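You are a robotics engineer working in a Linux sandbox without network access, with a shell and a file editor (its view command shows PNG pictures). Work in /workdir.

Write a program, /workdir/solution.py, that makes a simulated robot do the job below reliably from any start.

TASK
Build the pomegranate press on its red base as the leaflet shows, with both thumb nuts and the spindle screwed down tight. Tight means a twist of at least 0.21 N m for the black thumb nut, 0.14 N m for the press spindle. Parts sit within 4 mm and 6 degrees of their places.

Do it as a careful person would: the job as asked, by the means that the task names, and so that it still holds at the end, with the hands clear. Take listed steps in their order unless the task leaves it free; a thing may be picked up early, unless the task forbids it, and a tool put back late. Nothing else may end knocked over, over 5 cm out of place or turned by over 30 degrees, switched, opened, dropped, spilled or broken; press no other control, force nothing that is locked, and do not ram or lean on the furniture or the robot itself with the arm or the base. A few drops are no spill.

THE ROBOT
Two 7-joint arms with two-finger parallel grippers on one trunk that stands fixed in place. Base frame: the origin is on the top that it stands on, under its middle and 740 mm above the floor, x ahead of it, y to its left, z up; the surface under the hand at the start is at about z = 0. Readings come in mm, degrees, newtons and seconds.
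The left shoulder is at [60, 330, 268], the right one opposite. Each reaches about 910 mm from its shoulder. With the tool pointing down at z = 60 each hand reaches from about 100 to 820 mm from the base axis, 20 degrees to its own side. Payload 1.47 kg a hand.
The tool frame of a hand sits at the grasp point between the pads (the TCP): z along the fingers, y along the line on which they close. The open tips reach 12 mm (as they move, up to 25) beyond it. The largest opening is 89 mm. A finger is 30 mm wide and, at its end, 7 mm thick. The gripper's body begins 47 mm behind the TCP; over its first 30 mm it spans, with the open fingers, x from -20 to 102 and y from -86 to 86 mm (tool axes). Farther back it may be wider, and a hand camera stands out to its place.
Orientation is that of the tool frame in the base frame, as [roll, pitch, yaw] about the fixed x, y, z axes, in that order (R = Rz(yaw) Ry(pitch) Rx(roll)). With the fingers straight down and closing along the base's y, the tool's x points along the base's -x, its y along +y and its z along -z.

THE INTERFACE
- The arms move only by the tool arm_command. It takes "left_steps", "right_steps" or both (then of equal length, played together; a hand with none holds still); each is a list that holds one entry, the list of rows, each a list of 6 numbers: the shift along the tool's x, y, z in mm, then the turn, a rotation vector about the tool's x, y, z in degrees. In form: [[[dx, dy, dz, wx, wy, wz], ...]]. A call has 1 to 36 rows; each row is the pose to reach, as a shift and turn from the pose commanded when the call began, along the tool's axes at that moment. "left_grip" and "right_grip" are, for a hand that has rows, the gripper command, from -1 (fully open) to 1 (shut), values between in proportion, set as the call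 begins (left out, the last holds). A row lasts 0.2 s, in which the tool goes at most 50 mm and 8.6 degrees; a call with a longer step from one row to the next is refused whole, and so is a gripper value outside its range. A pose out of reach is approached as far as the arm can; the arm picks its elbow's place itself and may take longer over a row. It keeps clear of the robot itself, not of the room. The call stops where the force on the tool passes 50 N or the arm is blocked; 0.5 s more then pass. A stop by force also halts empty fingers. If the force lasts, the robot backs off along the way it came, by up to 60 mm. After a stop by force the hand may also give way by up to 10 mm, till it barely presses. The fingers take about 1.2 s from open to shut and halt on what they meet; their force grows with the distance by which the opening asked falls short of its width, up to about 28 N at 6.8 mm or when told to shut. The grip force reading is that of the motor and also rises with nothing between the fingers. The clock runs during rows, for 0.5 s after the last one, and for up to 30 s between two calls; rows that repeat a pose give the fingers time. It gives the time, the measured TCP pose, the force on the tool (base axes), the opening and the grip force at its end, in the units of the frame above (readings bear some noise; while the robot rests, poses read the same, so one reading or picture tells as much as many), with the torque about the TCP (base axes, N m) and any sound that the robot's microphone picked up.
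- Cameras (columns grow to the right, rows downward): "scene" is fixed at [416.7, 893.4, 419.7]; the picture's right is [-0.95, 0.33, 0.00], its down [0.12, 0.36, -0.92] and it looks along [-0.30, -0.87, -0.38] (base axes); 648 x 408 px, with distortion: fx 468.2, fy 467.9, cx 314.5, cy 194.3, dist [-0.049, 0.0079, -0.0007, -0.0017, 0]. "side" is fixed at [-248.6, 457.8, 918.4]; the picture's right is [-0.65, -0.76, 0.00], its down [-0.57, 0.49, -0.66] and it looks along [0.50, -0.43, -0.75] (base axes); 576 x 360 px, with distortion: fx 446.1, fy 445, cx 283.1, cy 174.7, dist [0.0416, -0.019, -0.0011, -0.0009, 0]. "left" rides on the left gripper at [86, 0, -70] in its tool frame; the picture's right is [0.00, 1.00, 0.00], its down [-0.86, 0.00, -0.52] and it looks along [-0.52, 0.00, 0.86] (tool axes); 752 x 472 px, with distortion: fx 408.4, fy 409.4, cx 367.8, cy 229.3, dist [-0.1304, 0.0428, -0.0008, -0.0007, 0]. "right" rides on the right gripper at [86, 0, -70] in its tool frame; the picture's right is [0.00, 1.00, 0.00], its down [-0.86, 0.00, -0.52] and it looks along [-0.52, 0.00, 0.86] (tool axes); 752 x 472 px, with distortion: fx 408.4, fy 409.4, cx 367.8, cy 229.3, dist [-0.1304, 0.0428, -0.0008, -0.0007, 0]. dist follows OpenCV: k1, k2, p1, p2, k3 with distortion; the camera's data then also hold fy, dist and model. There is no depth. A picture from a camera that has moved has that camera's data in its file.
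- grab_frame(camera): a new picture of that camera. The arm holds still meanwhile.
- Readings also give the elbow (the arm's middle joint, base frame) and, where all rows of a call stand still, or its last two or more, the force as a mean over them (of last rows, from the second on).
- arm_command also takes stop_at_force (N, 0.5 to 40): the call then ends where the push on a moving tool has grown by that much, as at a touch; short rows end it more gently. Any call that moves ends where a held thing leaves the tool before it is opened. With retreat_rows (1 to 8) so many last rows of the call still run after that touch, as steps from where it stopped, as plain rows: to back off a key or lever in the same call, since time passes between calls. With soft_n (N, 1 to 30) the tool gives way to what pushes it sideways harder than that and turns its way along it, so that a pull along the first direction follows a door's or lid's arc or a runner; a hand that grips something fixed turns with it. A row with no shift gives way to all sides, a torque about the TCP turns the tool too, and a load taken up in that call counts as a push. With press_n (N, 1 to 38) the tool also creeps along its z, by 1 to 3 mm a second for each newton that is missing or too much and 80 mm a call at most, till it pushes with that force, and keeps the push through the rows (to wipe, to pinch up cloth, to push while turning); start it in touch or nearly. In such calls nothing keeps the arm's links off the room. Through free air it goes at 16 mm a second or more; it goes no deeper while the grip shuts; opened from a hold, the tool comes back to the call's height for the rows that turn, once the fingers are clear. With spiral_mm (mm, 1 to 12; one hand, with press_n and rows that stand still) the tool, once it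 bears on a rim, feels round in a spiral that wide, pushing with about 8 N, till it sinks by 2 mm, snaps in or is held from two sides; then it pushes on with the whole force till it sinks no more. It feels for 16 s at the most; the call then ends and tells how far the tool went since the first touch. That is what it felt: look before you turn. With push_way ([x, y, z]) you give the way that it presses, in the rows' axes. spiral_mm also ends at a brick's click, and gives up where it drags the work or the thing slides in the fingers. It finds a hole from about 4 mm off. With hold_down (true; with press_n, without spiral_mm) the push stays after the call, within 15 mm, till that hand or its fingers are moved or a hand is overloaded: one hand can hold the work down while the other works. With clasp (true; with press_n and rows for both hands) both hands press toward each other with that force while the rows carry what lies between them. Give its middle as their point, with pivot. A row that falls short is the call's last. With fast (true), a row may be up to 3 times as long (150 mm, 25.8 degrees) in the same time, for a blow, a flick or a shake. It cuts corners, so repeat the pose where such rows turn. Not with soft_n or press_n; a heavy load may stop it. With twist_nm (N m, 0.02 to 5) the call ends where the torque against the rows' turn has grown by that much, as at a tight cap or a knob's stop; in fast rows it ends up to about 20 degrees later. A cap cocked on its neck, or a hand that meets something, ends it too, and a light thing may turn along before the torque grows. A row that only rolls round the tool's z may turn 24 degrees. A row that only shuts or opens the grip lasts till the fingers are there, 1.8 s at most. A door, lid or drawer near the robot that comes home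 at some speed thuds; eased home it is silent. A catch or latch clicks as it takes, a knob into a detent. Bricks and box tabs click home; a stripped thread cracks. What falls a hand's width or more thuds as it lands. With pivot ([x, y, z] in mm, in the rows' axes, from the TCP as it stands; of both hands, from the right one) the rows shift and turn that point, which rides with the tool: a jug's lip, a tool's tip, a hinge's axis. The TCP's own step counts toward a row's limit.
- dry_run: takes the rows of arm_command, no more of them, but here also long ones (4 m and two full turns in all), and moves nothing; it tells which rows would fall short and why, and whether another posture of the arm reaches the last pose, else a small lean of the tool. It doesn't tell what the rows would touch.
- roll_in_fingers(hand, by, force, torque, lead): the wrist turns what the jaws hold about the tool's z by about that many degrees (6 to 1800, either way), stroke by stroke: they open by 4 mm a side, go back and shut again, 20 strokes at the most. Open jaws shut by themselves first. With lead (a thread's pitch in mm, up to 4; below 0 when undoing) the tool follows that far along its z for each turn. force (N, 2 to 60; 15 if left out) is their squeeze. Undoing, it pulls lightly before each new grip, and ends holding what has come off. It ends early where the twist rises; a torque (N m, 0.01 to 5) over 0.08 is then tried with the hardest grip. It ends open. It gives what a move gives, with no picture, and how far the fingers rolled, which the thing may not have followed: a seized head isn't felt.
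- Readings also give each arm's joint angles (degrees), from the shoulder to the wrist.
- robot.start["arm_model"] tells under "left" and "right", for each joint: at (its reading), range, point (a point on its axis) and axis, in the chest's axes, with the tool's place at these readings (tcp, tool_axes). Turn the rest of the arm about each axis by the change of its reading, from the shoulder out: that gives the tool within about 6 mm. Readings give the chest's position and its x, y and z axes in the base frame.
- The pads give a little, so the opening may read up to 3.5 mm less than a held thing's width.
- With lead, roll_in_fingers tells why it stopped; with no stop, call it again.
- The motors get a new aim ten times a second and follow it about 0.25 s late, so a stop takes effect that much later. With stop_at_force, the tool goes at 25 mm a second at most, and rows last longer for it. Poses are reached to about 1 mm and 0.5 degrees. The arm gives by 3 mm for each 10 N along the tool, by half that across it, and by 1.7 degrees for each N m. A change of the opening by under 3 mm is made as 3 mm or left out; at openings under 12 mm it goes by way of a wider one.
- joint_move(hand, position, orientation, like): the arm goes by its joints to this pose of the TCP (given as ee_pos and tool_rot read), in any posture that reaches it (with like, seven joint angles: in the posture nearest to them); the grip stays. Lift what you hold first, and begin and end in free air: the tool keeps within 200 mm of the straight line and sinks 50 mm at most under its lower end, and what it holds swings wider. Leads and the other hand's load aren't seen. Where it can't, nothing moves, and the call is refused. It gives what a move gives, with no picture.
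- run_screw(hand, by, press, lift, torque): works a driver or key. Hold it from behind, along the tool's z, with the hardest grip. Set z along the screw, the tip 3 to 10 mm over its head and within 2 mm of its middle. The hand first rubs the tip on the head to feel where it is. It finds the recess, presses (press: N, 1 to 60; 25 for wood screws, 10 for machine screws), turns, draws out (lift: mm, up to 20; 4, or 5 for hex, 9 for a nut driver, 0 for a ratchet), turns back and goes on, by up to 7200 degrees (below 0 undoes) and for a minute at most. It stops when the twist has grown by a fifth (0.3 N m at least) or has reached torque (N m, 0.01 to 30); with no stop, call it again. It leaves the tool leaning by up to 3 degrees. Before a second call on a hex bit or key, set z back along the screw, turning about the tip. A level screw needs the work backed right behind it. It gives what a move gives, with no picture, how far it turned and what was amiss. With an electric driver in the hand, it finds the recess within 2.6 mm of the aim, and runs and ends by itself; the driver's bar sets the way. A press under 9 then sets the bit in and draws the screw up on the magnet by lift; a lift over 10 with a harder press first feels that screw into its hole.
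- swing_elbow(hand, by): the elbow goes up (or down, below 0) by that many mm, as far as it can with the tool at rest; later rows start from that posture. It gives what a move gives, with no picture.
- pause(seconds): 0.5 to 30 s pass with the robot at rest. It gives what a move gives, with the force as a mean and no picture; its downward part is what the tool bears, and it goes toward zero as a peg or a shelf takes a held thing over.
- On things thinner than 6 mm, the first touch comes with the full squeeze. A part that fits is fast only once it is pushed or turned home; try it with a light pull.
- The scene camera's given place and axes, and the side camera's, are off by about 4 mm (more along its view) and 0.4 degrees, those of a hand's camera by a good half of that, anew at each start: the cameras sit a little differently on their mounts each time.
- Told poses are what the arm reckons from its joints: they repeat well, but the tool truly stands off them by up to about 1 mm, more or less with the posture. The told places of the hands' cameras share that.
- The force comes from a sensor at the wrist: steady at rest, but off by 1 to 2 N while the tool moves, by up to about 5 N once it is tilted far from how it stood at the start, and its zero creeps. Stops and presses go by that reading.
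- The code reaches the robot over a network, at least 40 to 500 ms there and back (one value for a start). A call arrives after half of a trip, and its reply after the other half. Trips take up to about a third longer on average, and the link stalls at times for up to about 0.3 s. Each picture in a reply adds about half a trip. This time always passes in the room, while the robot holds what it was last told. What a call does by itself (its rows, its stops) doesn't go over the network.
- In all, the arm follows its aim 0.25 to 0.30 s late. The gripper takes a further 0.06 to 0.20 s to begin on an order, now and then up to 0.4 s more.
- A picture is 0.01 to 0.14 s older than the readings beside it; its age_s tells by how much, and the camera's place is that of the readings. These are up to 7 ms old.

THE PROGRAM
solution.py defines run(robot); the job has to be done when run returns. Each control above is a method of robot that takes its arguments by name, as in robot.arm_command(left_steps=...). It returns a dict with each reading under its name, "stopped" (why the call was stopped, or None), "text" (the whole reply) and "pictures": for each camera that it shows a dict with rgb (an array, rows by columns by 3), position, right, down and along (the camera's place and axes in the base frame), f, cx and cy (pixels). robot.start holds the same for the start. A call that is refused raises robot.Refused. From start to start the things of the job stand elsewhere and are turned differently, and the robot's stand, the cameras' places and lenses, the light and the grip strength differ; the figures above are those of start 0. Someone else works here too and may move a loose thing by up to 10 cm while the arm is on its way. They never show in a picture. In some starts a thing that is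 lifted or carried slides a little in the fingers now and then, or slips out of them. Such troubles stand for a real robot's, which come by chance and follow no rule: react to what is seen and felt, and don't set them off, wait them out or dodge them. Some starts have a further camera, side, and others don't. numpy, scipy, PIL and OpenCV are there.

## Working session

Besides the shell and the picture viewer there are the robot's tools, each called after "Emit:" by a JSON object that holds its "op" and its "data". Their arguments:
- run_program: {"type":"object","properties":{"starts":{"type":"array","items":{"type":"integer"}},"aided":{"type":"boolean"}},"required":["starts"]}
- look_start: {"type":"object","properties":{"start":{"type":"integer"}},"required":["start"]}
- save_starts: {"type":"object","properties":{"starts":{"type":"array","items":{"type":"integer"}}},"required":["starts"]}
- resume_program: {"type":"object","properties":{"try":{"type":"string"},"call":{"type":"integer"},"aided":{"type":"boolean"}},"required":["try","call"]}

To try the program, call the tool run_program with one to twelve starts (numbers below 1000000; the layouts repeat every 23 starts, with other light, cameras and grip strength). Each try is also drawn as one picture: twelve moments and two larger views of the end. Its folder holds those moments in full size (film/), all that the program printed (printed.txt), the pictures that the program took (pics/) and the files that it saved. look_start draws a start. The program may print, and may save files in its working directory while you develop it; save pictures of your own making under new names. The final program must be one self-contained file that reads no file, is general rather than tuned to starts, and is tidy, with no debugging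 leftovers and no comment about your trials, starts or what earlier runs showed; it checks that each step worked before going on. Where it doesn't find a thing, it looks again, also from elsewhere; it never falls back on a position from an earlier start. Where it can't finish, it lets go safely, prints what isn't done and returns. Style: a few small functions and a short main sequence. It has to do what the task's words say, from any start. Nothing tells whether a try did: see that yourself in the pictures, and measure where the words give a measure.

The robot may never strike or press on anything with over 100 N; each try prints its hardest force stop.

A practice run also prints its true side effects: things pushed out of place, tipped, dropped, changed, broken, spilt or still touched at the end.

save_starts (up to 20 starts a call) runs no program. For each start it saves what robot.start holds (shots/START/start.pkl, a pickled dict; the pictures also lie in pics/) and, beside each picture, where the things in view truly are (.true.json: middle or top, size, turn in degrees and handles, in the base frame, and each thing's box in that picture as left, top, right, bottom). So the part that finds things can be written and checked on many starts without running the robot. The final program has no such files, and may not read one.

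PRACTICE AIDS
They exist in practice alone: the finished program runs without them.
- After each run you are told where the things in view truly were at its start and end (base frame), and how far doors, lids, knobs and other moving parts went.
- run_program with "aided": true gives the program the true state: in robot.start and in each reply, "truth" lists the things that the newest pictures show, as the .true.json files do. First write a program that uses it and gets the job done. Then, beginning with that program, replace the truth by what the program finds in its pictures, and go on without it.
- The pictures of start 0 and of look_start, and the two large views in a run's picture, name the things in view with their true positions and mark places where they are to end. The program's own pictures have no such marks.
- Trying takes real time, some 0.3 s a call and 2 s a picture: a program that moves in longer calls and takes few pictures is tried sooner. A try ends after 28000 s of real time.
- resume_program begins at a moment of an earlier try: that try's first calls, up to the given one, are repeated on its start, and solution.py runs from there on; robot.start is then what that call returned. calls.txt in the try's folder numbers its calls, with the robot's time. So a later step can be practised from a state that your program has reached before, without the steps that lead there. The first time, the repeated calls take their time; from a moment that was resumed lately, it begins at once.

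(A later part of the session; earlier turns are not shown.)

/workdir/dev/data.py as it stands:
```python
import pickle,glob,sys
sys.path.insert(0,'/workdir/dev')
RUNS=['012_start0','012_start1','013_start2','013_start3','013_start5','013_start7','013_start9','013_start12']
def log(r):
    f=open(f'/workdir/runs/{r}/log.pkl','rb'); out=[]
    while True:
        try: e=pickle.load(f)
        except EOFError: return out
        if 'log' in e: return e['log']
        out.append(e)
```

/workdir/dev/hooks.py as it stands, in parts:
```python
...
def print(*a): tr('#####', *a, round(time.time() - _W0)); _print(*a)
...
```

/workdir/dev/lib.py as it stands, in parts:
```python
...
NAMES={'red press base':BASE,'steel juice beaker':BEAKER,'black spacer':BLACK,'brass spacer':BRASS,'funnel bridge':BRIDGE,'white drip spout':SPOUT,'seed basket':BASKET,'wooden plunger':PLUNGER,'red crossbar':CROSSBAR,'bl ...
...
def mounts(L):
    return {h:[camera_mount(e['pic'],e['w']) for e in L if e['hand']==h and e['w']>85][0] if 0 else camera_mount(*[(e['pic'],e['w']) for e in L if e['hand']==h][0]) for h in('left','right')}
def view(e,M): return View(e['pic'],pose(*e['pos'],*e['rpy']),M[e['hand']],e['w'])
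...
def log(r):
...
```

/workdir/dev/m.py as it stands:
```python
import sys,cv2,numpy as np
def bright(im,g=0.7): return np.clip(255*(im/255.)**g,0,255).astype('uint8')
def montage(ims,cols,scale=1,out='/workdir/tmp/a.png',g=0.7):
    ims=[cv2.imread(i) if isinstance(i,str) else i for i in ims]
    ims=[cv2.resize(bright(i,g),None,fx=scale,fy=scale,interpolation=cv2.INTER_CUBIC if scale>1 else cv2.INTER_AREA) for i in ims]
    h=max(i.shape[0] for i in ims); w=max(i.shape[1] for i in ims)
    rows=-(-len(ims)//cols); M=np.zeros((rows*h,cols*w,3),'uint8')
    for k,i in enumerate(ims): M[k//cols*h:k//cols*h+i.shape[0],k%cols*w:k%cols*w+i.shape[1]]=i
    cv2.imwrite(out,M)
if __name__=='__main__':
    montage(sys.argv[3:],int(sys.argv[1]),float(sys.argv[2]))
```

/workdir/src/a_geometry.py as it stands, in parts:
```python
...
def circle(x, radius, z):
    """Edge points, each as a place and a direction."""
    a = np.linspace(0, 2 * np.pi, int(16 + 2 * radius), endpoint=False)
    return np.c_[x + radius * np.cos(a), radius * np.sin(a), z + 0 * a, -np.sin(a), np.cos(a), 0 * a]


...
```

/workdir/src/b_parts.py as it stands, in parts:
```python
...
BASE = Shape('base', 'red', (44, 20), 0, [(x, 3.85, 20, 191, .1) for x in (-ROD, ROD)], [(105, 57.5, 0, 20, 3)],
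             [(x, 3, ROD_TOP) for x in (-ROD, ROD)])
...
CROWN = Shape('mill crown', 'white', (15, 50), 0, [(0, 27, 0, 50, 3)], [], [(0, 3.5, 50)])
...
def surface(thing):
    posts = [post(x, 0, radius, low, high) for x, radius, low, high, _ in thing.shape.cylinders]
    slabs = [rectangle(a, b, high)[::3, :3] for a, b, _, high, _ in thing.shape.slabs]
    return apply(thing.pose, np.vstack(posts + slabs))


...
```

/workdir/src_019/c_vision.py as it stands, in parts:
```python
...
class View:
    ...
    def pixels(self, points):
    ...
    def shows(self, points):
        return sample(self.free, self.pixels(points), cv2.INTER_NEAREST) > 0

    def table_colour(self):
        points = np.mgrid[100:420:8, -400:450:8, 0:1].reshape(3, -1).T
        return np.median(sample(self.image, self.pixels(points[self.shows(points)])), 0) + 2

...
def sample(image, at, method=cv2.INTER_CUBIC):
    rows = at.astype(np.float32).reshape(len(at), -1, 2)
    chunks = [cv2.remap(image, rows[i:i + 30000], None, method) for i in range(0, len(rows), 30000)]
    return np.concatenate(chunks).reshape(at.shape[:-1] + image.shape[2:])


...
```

```bash
cd /workdir && cat > dev/t_drop.py <<'EOF'
from lib import *
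import glob
for r in sorted(glob.glob('/workdir/runs/025_*')):
    r=os.path.basename(r); L=log(r); T={}
    for e in L[-14:]:
        for t in e['truth'] or []: T[(t['name'],tuple(np.round(np.array(t['centre'])/5)))]=t
    print(r,len(L))
    for (n,_),t in sorted(T.items()):
        if n in NAMES and NAMES[n] not in (BASE,CROWN): print('   %-20s'%n,np.round(t['centre']).astype(int),'tilt',t['tilt'],'yaw',t['yaw'],'z',t['foot_top_z'])
    print({k:v for k,v in t.items()}) if r.endswith('t0') else 0
EOF
cd dev && python3 t_drop.py
```

```text
025_start0 51
   black spacer         [240 144  30] tilt 90 yaw 89.0 z [16.0, 45.0]
   black spacer         [ 396 -274   42] tilt 0 yaw 173.0 z [9.0, 75.0]
   black thumb nut      [350 196   9] tilt 0 yaw 174.0 z [0.0, 18.0]
   black thumb nut      [361  15   9] tilt 0 yaw 180.0 z [0.0, 18.0]
   brass spacer         [ 347 -173   13] tilt 82 yaw 156.0 z [-2.0, 28.0]
   brass spacer         [ 383 -379   48] tilt 0 yaw 173.0 z [9.0, 87.0]
   funnel bridge        [246 433  13] tilt 175 yaw 37.0 z [-1.0, 27.0]
   press spindle        [ 259 -144   10] tilt 94 yaw 102.0 z [-2.0, 23.0]
   red crossbar         [259 250   7] tilt 0 yaw -2.0 z [0.0, 14.0]
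   seed basket          [-138   85   25] tilt 180 yaw -45.0 z [0.0, 50.0]
   steel juice beaker   [ 216 -250   27] tilt 90 yaw -97.0 z [-5.0, 60.0]
   white drip spout     [241  84  39] tilt 49 yaw -121.0 z [-3.0, 81.0]
   wooden plunger       [112 166  17] tilt 0 yaw -143.0 z [0.0, 34.0]
{'name': 'wooden plunger', 'centre': [112.0, 166.0, 17.0], 'size': [45.0, 45.0, 34.0], 'yaw': -143.0, 'tilt': 0, 'foot_top_z': [0.0, 34.0]}
025_start10 22
   black spacer         [ 481 -274   42] tilt 0 yaw 176.0 z [9.0, 75.0]
   black spacer         [ 484 -221   42] tilt 0 yaw 176.0 z [9.0, 75.0]
   black thumb nut      [475 206   9] tilt 0 yaw -166.0 z [0.0, 18.0]
   black thumb nut      [481 105   9] tilt 0 yaw -168.0 z [0.0, 18.0]
   brass spacer         [ 474 -380   48] tilt 0 yaw 176.0 z [9.0, 87.0]
   brass spacer         [ 477 -327   48] tilt 0 yaw 176.0 z [9.0, 87.0]
   funnel bridge        [393 411  18] tilt 0 yaw -1.0 z [13.0, 23.0]
   press spindle        [ 376 -350   46] tilt 0 yaw -94.0 z [12.0, 79.0]
   red crossbar         [392 326  21] tilt 0 yaw -1.0 z [14.0, 28.0]
   seed basket          [202  58  25] tilt 0 yaw 176.0 z [0.0, 50.0]
   seed basket          [237 101  25] tilt 0 yaw -166.0 z [0.0, 50.0]
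   steel juice beaker   [146 -74  26] tilt 0 yaw -156.0 z [0.0, 52.0]
   steel juice beaker   [207 -20  26] tilt 0 yaw -128.0 z [0.0, 52.0]
   white drip spout     [ 383 -235   34] tilt 0 yaw 176.0 z [12.0, 56.0]
   white drip spout     [ 410 -157   22] tilt 0 yaw -154.0 z [0.0, 44.0]
   wooden plunger       [ 65 189  17] tilt 0 yaw -90.0 z [0.0, 34.0]
   wooden plunger       [199 187  17] tilt 0 yaw 142.0 z [0.0, 34.0]
025_start11 50
   black spacer         [ 398 -156   10] tilt 90 yaw -2.0 z [-4.0, 25.0]
   black spacer         [ 406 -278   42] tilt 0 yaw 174.0 z [9.0, 75.0]
   black thumb nut      [386  49   9] tilt 0 yaw 152.0 z [0.0, 18.0]
   black thumb nut      [388 225   9] tilt 0 yaw -100.0 z [0.0, 18.0]
   brass spacer         [335 -51   7] tilt 90 yaw 4.0 z [-3.0, 18.0]
   brass spacer         [ 394 -383   48] tilt 0 yaw 174.0 z [9.0, 87.0]
   funnel bridge        [358 220  22] tilt 15 yaw -68.0 z [-5.0, 49.0]
   press spindle        [380  86  10] tilt 94 yaw -24.0 z [-2.0, 23.0]
   red crossbar         [313 293  21] tilt 0 yaw 3.0 z [14.0, 28.0]
   seed basket          [ 223 -247   26] tilt 90 yaw -65.0 z [-10.0, 62.0]
   steel juice beaker   [136 -77  26] tilt 0 yaw -148.0 z [0.0, 52.0]
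   white drip spout     [261 108  39] tilt 47 yaw -95.0 z [2.0, 76.0]
   wooden plunger       [ 14 110  18] tilt 110 yaw -68.0 z [-18.0, 53.0]
025_start13 51
   black spacer         [304 228  10] tilt 90 yaw -98.0 z [-4.0, 25.0]
   black spacer         [ 360 -260   42] tilt 0 yaw 179.0 z [9.0, 75.0]
   black thumb nut      [330 195  15] tilt 90 yaw -90.0 z [-1.0, 31.0]
   black thumb nut      [411 154   9] tilt 0 yaw -156.0 z [0.0, 18.0]
   brass spacer         [333  19   7] tilt 90 yaw -4.0 z [-3.0, 18.0]
   brass spacer         [ 359 -366   48] tilt 0 yaw 179.0 z [9.0, 87.0]
   funnel bridge        [367 124   5] tilt 180 yaw -94.0 z [0.0, 10.0]
   press spindle        [ 315 -315   19] tilt 94 yaw -84.0 z [7.0, 32.0]
   red crossbar         [328 285  21] tilt 0 yaw 6.0 z [14.0, 28.0]
   seed basket          [251  87  45] tilt 0 yaw -116.0 z [20.0, 70.0]
   steel juice beaker   [-281 -262 -712] tilt 90 yaw -104.0 z [-748.0, -675.0]
   white drip spout     [ 260 -227   34] tilt 0 yaw -177.0 z [12.0, 56.0]
   wooden plunger       [173 250  17] tilt 0 yaw 163.0 z [0.0, 34.0]
025_start15 51
   black spacer         [ 106 -107   10] tilt 90 yaw 158.0 z [-4.0, 25.0]
   black spacer         [ 368 -250   42] tilt 0 yaw -178.0 z [9.0, 75.0]
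   black thumb nut      [323 202   9] tilt 180 yaw -13.0 z [0.0, 18.0]
   black thumb nut      [379  67   9] tilt 0 yaw 173.0 z [0.0, 18.0]
   brass spacer         [ 372 -356   48] tilt 0 yaw -178.0 z [9.0, 87.0]
   brass spacer         [ 387 -115    7] tilt 90 yaw 104.0 z [-3.0, 18.0]
   funnel bridge        [380 382  18] tilt 0 yaw -9.0 z [13.0, 23.0]
   press spindle        [ 336 -225   21] tilt 77 yaw -3.0 z [-5.0, 46.0]
   red crossbar         [376 309  21] tilt 0 yaw 0.0 z [14.0, 28.0]
   seed basket          [157  34  25] tilt 0 yaw -161.0 z [0.0, 50.0]
   steel juice beaker   [241  68  50] tilt 10 yaw -94.0 z [19.0, 80.0]
   white drip spout     [ 265 -221   34] tilt 0 yaw 177.0 z [12.0, 56.0]
   wooden plunger       [164 149  17] tilt 0 yaw 174.0 z [0.0, 34.0]
025_start17 49
   black spacer         [ 383 -270   42] tilt 0 yaw -178.0 z [9.0, 75.0]
   black spacer         [ 429 -197   17] tilt 101 yaw 107.0 z [-4.0, 37.0]
   black thumb nut      [364  42   9] tilt 0 yaw -170.0 z [0.0, 18.0]
   black thumb nut      [367 220   9] tilt 0 yaw -165.0 z [0.0, 18.0]
   brass spacer         [381 -72   7] tilt 90 yaw -74.0 z [-3.0, 18.0]
   brass spacer         [ 387 -376   48] tilt 0 yaw -178.0 z [9.0, 87.0]
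   funnel bridge        [110 235   5] tilt 0 yaw 31.0 z [0.0, 10.0]
   press spindle        [403 144  10] tilt 94 yaw -150.0 z [-2.0, 23.0]
   red crossbar         [283 279  20] tilt 9 yaw -71.0 z [0.0, 41.0]
   seed basket          [247 126  50] tilt 13 yaw -85.0 z [18.0, 81.0]
   steel juice beaker   [ 251 -111   28] tilt 90 yaw -88.0 z [0.0, 56.0]
   white drip spout     [ 311 -125   22] tilt 180 yaw -85.0 z [0.0, 44.0]
   wooden plunger       [155 114  17] tilt 0 yaw -141.0 z [0.0, 34.0]
025_start2 51
   black spacer         [351  -3  33] tilt 0 yaw 93.0 z [0.0, 66.0]
   black spacer         [ 362 -269   42] tilt 0 yaw 176.0 z [9.0, 75.0]
   black thumb nut      [359  96   9] tilt 0 yaw -167.0 z [0.0, 18.0]
   black thumb nut      [407 205  15] tilt 90 yaw -112.0 z [-6.0, 36.0]
   brass spacer         [ 355 -375   48] tilt 0 yaw 176.0 z [9.0, 87.0]
   brass spacer         [ 359 -322   48] tilt 0 yaw -169.0 z [9.0, 87.0]
   funnel bridge        [282 378  19] tilt 0 yaw 14.0 z [13.0, 25.0]
   press spindle        [408 -90  30] tilt 136 yaw -76.0 z [-2.0, 61.0]
   red crossbar         [310  85  45] tilt 24 yaw -59.0 z [0.0, 90.0]
   seed basket          [262 157  47] tilt 93 yaw 104.0 z [14.0, 80.0]
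   steel juice beaker   [  49 -234   26] tilt 0 yaw -160.0 z [0.0, 52.0]
   white drip spout     [ 264 -230   34] tilt 0 yaw 180.0 z [12.0, 56.0]
   wooden plunger       [-405   -9 -722] tilt 110 yaw -150.0 z [-758.0, -687.0]
025_start20 51
   black spacer         [404 -19  10] tilt 90 yaw 173.0 z [-4.0, 25.0]
   black spacer         [ 424 -262   42] tilt 0 yaw -178.0 z [9.0, 75.0]
   black thumb nut      [258 191  29] tilt 0 yaw 5.0 z [20.0, 38.0]
   black thumb nut      [409 133   9] tilt 0 yaw 161.0 z [0.0, 18.0]
   brass spacer         [ 426 -315   48] tilt 0 yaw -155.0 z [9.0, 87.0]
   brass spacer         [ 428 -368   48] tilt 0 yaw -178.0 z [9.0, 87.0]
   funnel bridge        [360 415  18] tilt 0 yaw 2.0 z [13.0, 23.0]
   press spindle        [ 404 -133   18] tilt 65 yaw -43.0 z [-22.0, 57.0]
   red crossbar         [347 104   7] tilt 0 yaw -109.0 z [0.0, 14.0]
   seed basket          [ 92 103  26] tilt 90 yaw -120.0 z [-11.0, 63.0]
   steel juice beaker   [ 153 -270   28] tilt 90 yaw -52.0 z [-10.0, 66.0]
   white drip spout     [ 198 -121   22] tilt 180 yaw -158.0 z [0.0, 44.0]
   wooden plunger       [128 157  17] tilt 0 yaw -105.0 z [0.0, 34.0]
025_start22 50
   black spacer         [ 357 -223   42] tilt 0 yaw 179.0 z [9.0, 75.0]
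   black spacer         [ 361 -148   42] tilt 0 yaw 169.0 z [9.0, 75.0]
   black thumb nut      [335  42   9] tilt 0 yaw -171.0 z [0.0, 18.0]
   black thumb nut      [337 184   9] tilt 0 yaw -176.0 z [0.0, 18.0]
   brass spacer         [266  11  20] tilt 71 yaw -31.0 z [-3.0, 42.0]
   brass spacer         [ 355 -329   48] tilt 0 yaw 179.0 z [9.0, 87.0]
   funnel bridge        [306 420  18] tilt 0 yaw 1.0 z [13.0, 23.0]
   press spindle        [ 269 -270   41] tilt 96 yaw -6.0 z [8.0, 74.0]
   red crossbar         [289 271   7] tilt 0 yaw 8.0 z [0.0, 14.0]
   seed basket          [  30 -121   25] tilt 0 yaw -105.0 z [0.0, 50.0]
   steel juice beaker   [226 148  52] tilt 17 yaw 74.0 z [16.0, 88.0]
   white drip spout     [ 258 -189   34] tilt 0 yaw -178.0 z [12.0, 56.0]
   wooden plunger       [158 104  26] tilt 37 yaw 123.0 z [-6.0, 59.0]
025_start4 47
   black spacer         [379  60  10] tilt 90 yaw -10.0 z [-4.0, 25.0]
   black spacer         [ 390 -263   42] tilt 0 yaw -173.0 z [9.0, 75.0]
   black thumb nut      [327 196  15] tilt 90 yaw 85.0 z [-6.0, 36.0]
   black thumb nut      [417  20   9] tilt 0 yaw 179.0 z [0.0, 18.0]
   brass spacer         [378 -87   7] tilt 90 yaw -90.0 z [-3.0, 18.0]
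   brass spacer         [ 403 -368   48] tilt 0 yaw -173.0 z [9.0, 87.0]
   funnel bridge        [320 196  17] tilt 20 yaw -80.0 z [-8.0, 41.0]
   press spindle        [ 300 -355   46] tilt 0 yaw -82.0 z [12.0, 79.0]
   red crossbar         [351  85  12] tilt 22 yaw 70.0 z [0.0, 23.0]
   seed basket          [101  44  25] tilt 0 yaw -124.0 z [0.0, 50.0]
   steel juice beaker   [126 110  27] tilt 90 yaw 148.0 z [-5.0, 60.0]
   white drip spout     [254  89  41] tilt 53 yaw -124.0 z [-2.0, 84.0]
   wooden plunger       [ 84 133  17] tilt 0 yaw 152.0 z [0.0, 34.0]
025_start6 49
   black spacer         [ 361 -256   42] tilt 0 yaw 176.0 z [9.0, 75.0]
   black spacer         [ 363 -110   10] tilt 90 yaw -166.0 z [-4.0, 25.0]
   black thumb nut      [305 189  29] tilt 0 yaw -51.0 z [20.0, 38.0]
   black thumb nut      [380  71   9] tilt 0 yaw 169.0 z [0.0, 18.0]
   brass spacer         [ 353 -361   48] tilt 0 yaw 176.0 z [9.0, 87.0]
   brass spacer         [ 398 -129    7] tilt 90 yaw 179.0 z [-3.0, 18.0]
   funnel bridge        [289  94  34] tilt 173 yaw -101.0 z [18.0, 50.0]
   press spindle        [412 160  17] tilt 66 yaw 32.0 z [-21.0, 55.0]
   red crossbar         [246 313  21] tilt 0 yaw 14.0 z [14.0, 28.0]
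   seed basket          [135  -3  25] tilt 0 yaw -178.0 z [0.0, 50.0]
   steel juice beaker   [305 -88  26] tilt 0 yaw 145.0 z [0.0, 52.0]
   white drip spout     [308 -87  48] tilt 0 yaw -153.0 z [26.0, 70.0]
   wooden plunger       [223  65  42] tilt 15 yaw -135.0 z [19.0, 65.0]
025_start8 51
   black spacer         [ 322 -145   10] tilt 90 yaw -36.0 z [-4.0, 25.0]
   black spacer         [ 391 -261   42] tilt 0 yaw -173.0 z [9.0, 75.0]
   black thumb nut      [354 199   9] tilt 0 yaw 158.0 z [0.0, 18.0]
   black thumb nut      [358 129   9] tilt 180 yaw -140.0 z [0.0, 18.0]
   brass spacer         [ 404 -366   48] tilt 0 yaw -173.0 z [9.0, 87.0]
   brass spacer         [ 408 -290   48] tilt 0 yaw -155.0 z [9.0, 87.0]
   funnel bridge        [340 334  18] tilt 0 yaw -1.0 z [13.0, 23.0]
   press spindle        [328  42  10] tilt 94 yaw -60.0 z [-2.0, 23.0]
   red crossbar         [254 159  37] tilt 98 yaw 38.0 z [18.0, 56.0]
   seed basket          [84 91 25] tilt 0 yaw 172.0 z [0.0, 50.0]
   steel juice beaker   [222 -48  26] tilt 0 yaw -81.0 z [0.0, 52.0]
   white drip spout     [251  90  39] tilt 47 yaw -131.0 z [-7.0, 85.0]
   wooden plunger       [ 99 149  17] tilt 0 yaw -176.0 z [0.0, 34.0]
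```

```bash
cd /workdir && cat dev/t_pic.py; cat dev/m.py; cd dev && python3 t_pic.py 1 025_start20:37,38,39,40,41,42,43 && ls -la ../tmp/a.png
```

```text
from lib import *
ims=[]
for a in sys.argv[2:]:
    r,ks=a.split(':'); L=log(r)
    for k in ks.split(','):
        im=np.ascontiguousarray(L[int(k)]['pic']['rgb'][...,::-1]); cv2.putText(im,f'{r} {k} {L[int(k)]["tag"]}',(10,25),0,.7,(255,255,0),2); ims.append(im)
    del L
montage(ims,2 if len(ims)<7 else 3,float(sys.argv[1]))
import sys,cv2,numpy as np
def bright(im,g=0.7): return np.clip(255*(im/255.)**g,0,255).astype('uint8')
def montage(ims,cols,scale=1,out='/workdir/tmp/a.png',g=0.7):
    ims=[cv2.imread(i) if isinstance(i,str) else i for i in ims]
    ims=[cv2.resize(bright(i,g),None,fx=scale,fy=scale,interpolation=cv2.INTER_CUBIC if scale>1 else cv2.INTER_AREA) for i in ims]
    h=max(i.shape[0] for i in ims); w=max(i.shape[1] for i in ims)
    rows=-(-len(ims)//cols); M=np.zeros((rows*h,cols*w,3),'uint8')
    for k,i in enumerate(ims): M[k//cols*h:k//cols*h+i.shape[0],k%cols*w:k%cols*w+i.shape[1]]=i
    cv2.imwrite(out,M)
if __name__=='__main__':
    montage(sys.argv[3:],int(sys.argv[1]),float(sys.argv[2]))
-rw-r--r-- 1 agent agent 3415737 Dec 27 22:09 ../tmp/a.png
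```

View /workdir/tmp/a.png

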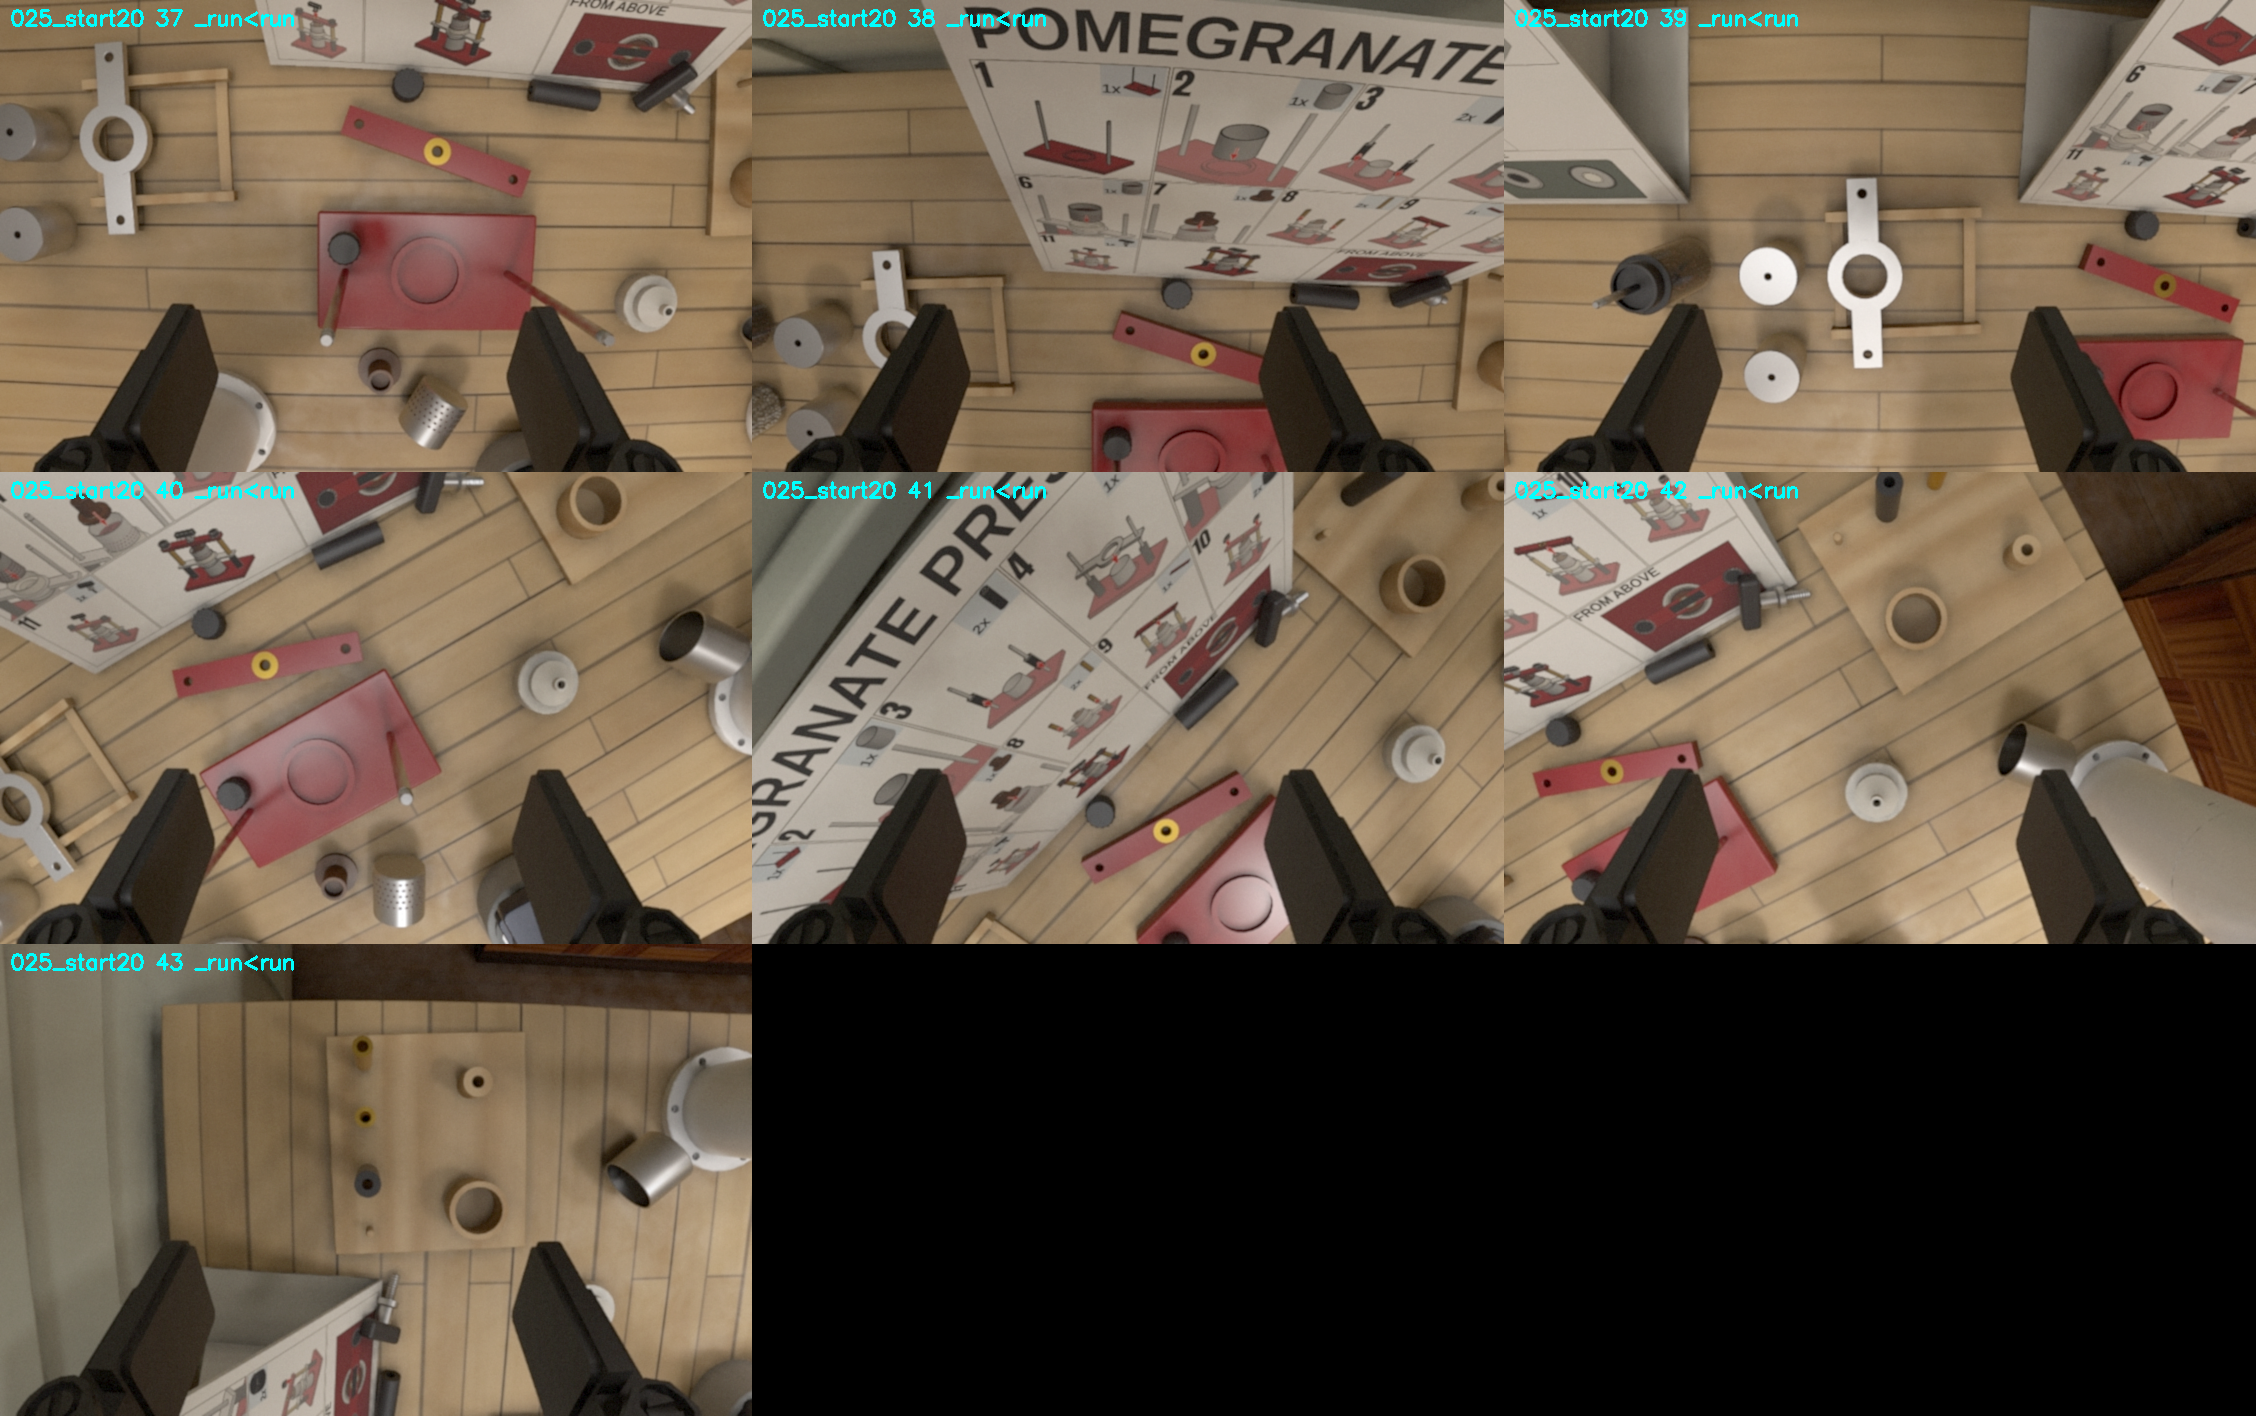

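```bash
cd /workdir/dev && cat > t_crop.py <<'EOF'
from lib import *
def crops(r,name,n=4,k=60,scale=4):
    L=log(r); M=mounts(L); out=[]
    ts=[t for e in L[-14:] for t in e['truth'] or [] if name in t['name']]
    t=max(ts,key=lambda t:t['tilt']); c=np.array(t['centre'])
    V=[view(e,M) for e in L[-14:]]; V=[v for v in V if v.shows(c[None]+[[0,0,0],[25,0,0],[-25,0,0],[0,25,0],[0,-25,0]]).all()]
    V.sort(key=lambda v:norm(v.eye-c))
    for v in V[:n]:
        u=v.pixels(c[None])[0].astype(int); im=np.pad(v.lens['rgb'][...,::-1],((k,k),(k,k),(0,0)))[u[1]:u[1]+2*k,u[0]:u[0]+2*k]
        out.append(cv2.resize(im,None,fx=scale,fy=scale,interpolation=cv2.INTER_CUBIC))
    return out+[out[0]*0]*(n-len(out))
ims=[]
for a in sys.argv[1:]:
    r,name=a.split(':'); ims+=crops('025_start'+r,name)
montage(ims,8,.5)
EOF
python3 t_crop.py 20:spout 17:spout 0:spout 8:spout 0:beaker 17:beaker 4:beaker 8:beaker 11:basket 20:basket 11:plunger 22:plunger 15:nut 13:nut 0:spindle 13:bridge
```

```text
(no output)
```

View /workdir/tmp/a.png

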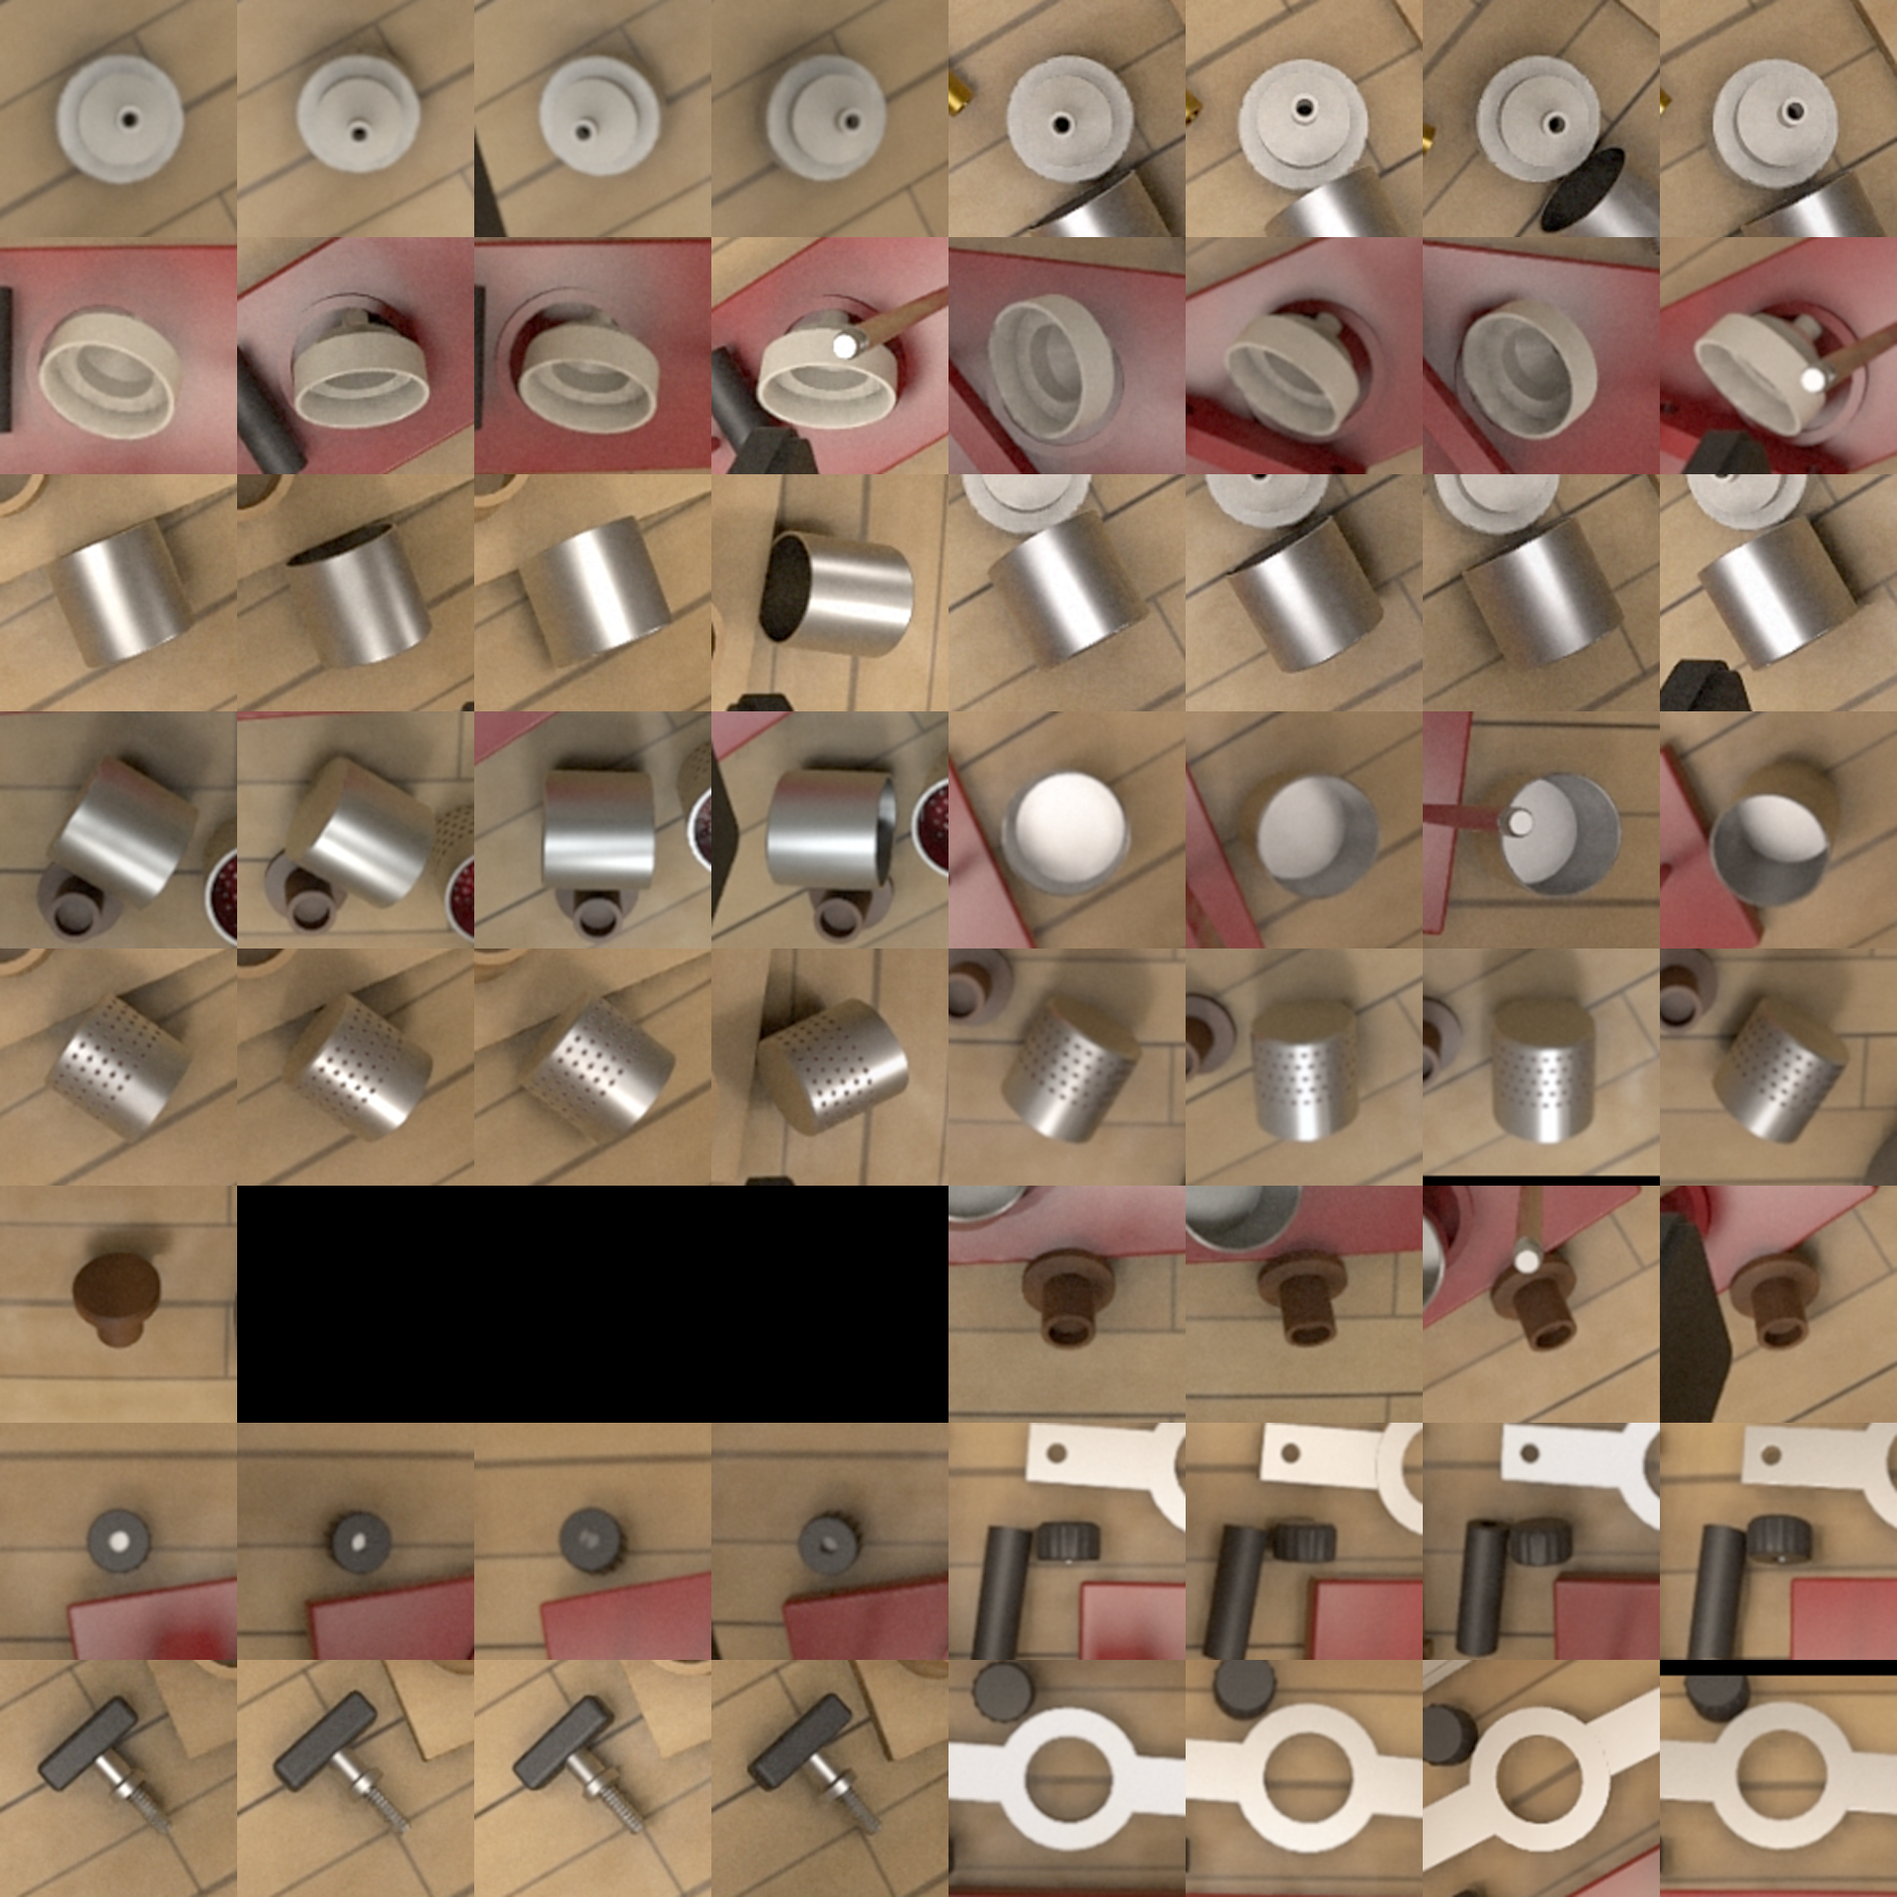

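```bash
cd /workdir/dev && cat > p_any.py <<'EOF'
from lib import *
import time
GRID_X, GRID_Y = np.arange(-80, 620, 5.), np.arange(-520, 560, 5.)

def tones(view, z, known):
    at = view.pixels(np.dstack(np.broadcast_arrays(GRID_X, GRID_Y[:, None], z)))
    free = view.free.copy()
    for thing in known:
        cv2.fillConvexPoly(free, cv2.convexHull(view.pixels(surface(thing)).astype(np.int32)), 0)
    image = sample(cv2.GaussianBlur(view.image, (0, 0), 2), at, cv2.INTER_LINEAR)
    tone = np.log((image + 2) / view.wood) @ np.array([(1., -1, 0), (0, -1, 1), (0, .25, 0)]).T
    return np.where(sample(free, at, cv2.INTER_NEAREST)[..., None], tone, np.nan)

def changes(views, earlier, known, z):
    before = np.array([np.zeros((len(GRID_Y), len(GRID_X), 3))] + [tones(view, z, ()) for view in earlier])
    gaps = np.array([np.fmin.reduce(norm(before - tones(view, z, known), axis=3)) for view in views])
    return (gaps > .13).sum(0) / (np.isfinite(gaps).sum(0) + .5)

def load(r,sel=slice(-14,-7)):
    L=log(r); M=mounts(L); wood={}
    def vw(e):
        v=view(e,M); wood.setdefault(e['hand'],None)
        if wood[e['hand']] is None: wood[e['hand']]=v.table_colour()
        v.wood=wood[e['hand']]; return v
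    first=[vw(e) for e in L[:7]]; now=[vw(e) for e in L[sel]]
    T={}
    for e in L[sel]:
        for t in e['truth'] or []: T[(t['name'],tuple(np.round(np.array(t['centre'])/5)))]=t
    return first,now,[t for t in T.values() if t['name'] in NAMES],L
if __name__=='__main__':
    ims=[]
    for s in sys.argv[1:]:
        first,now,T,L=load('025_start'+s); t0=time.time()
        c=np.maximum(changes(now,first,[],12),changes(now,first,[],35)); print(time.time()-t0)
        im=cv2.cvtColor(cv2.resize((c*255).astype('uint8'),None,fx=3,fy=3,interpolation=cv2.INTER_NEAREST),cv2.COLOR_GRAY2BGR)
        for t in T:
            p=(int((t['centre'][0]+80)/5*3),int((t['centre'][1]+520)/5*3)); cv2.circle(im,p,2,(0,0,255),-1); cv2.putText(im,NAMES[t['name']].name[-6:],p,0,.4,(0,255,0),1)
        ims.append(im)
    montage(ims,4,1,g=1)
EOF
python3 p_any.py 0 2 4 11 13 17 20 22
```

```text
0.8397300243377686
0.6633672714233398
0.5751650333404541
0.6250879764556885
0.6697909832000732
0.5738773345947266
0.5675387382507324
0.5734105110168457
```

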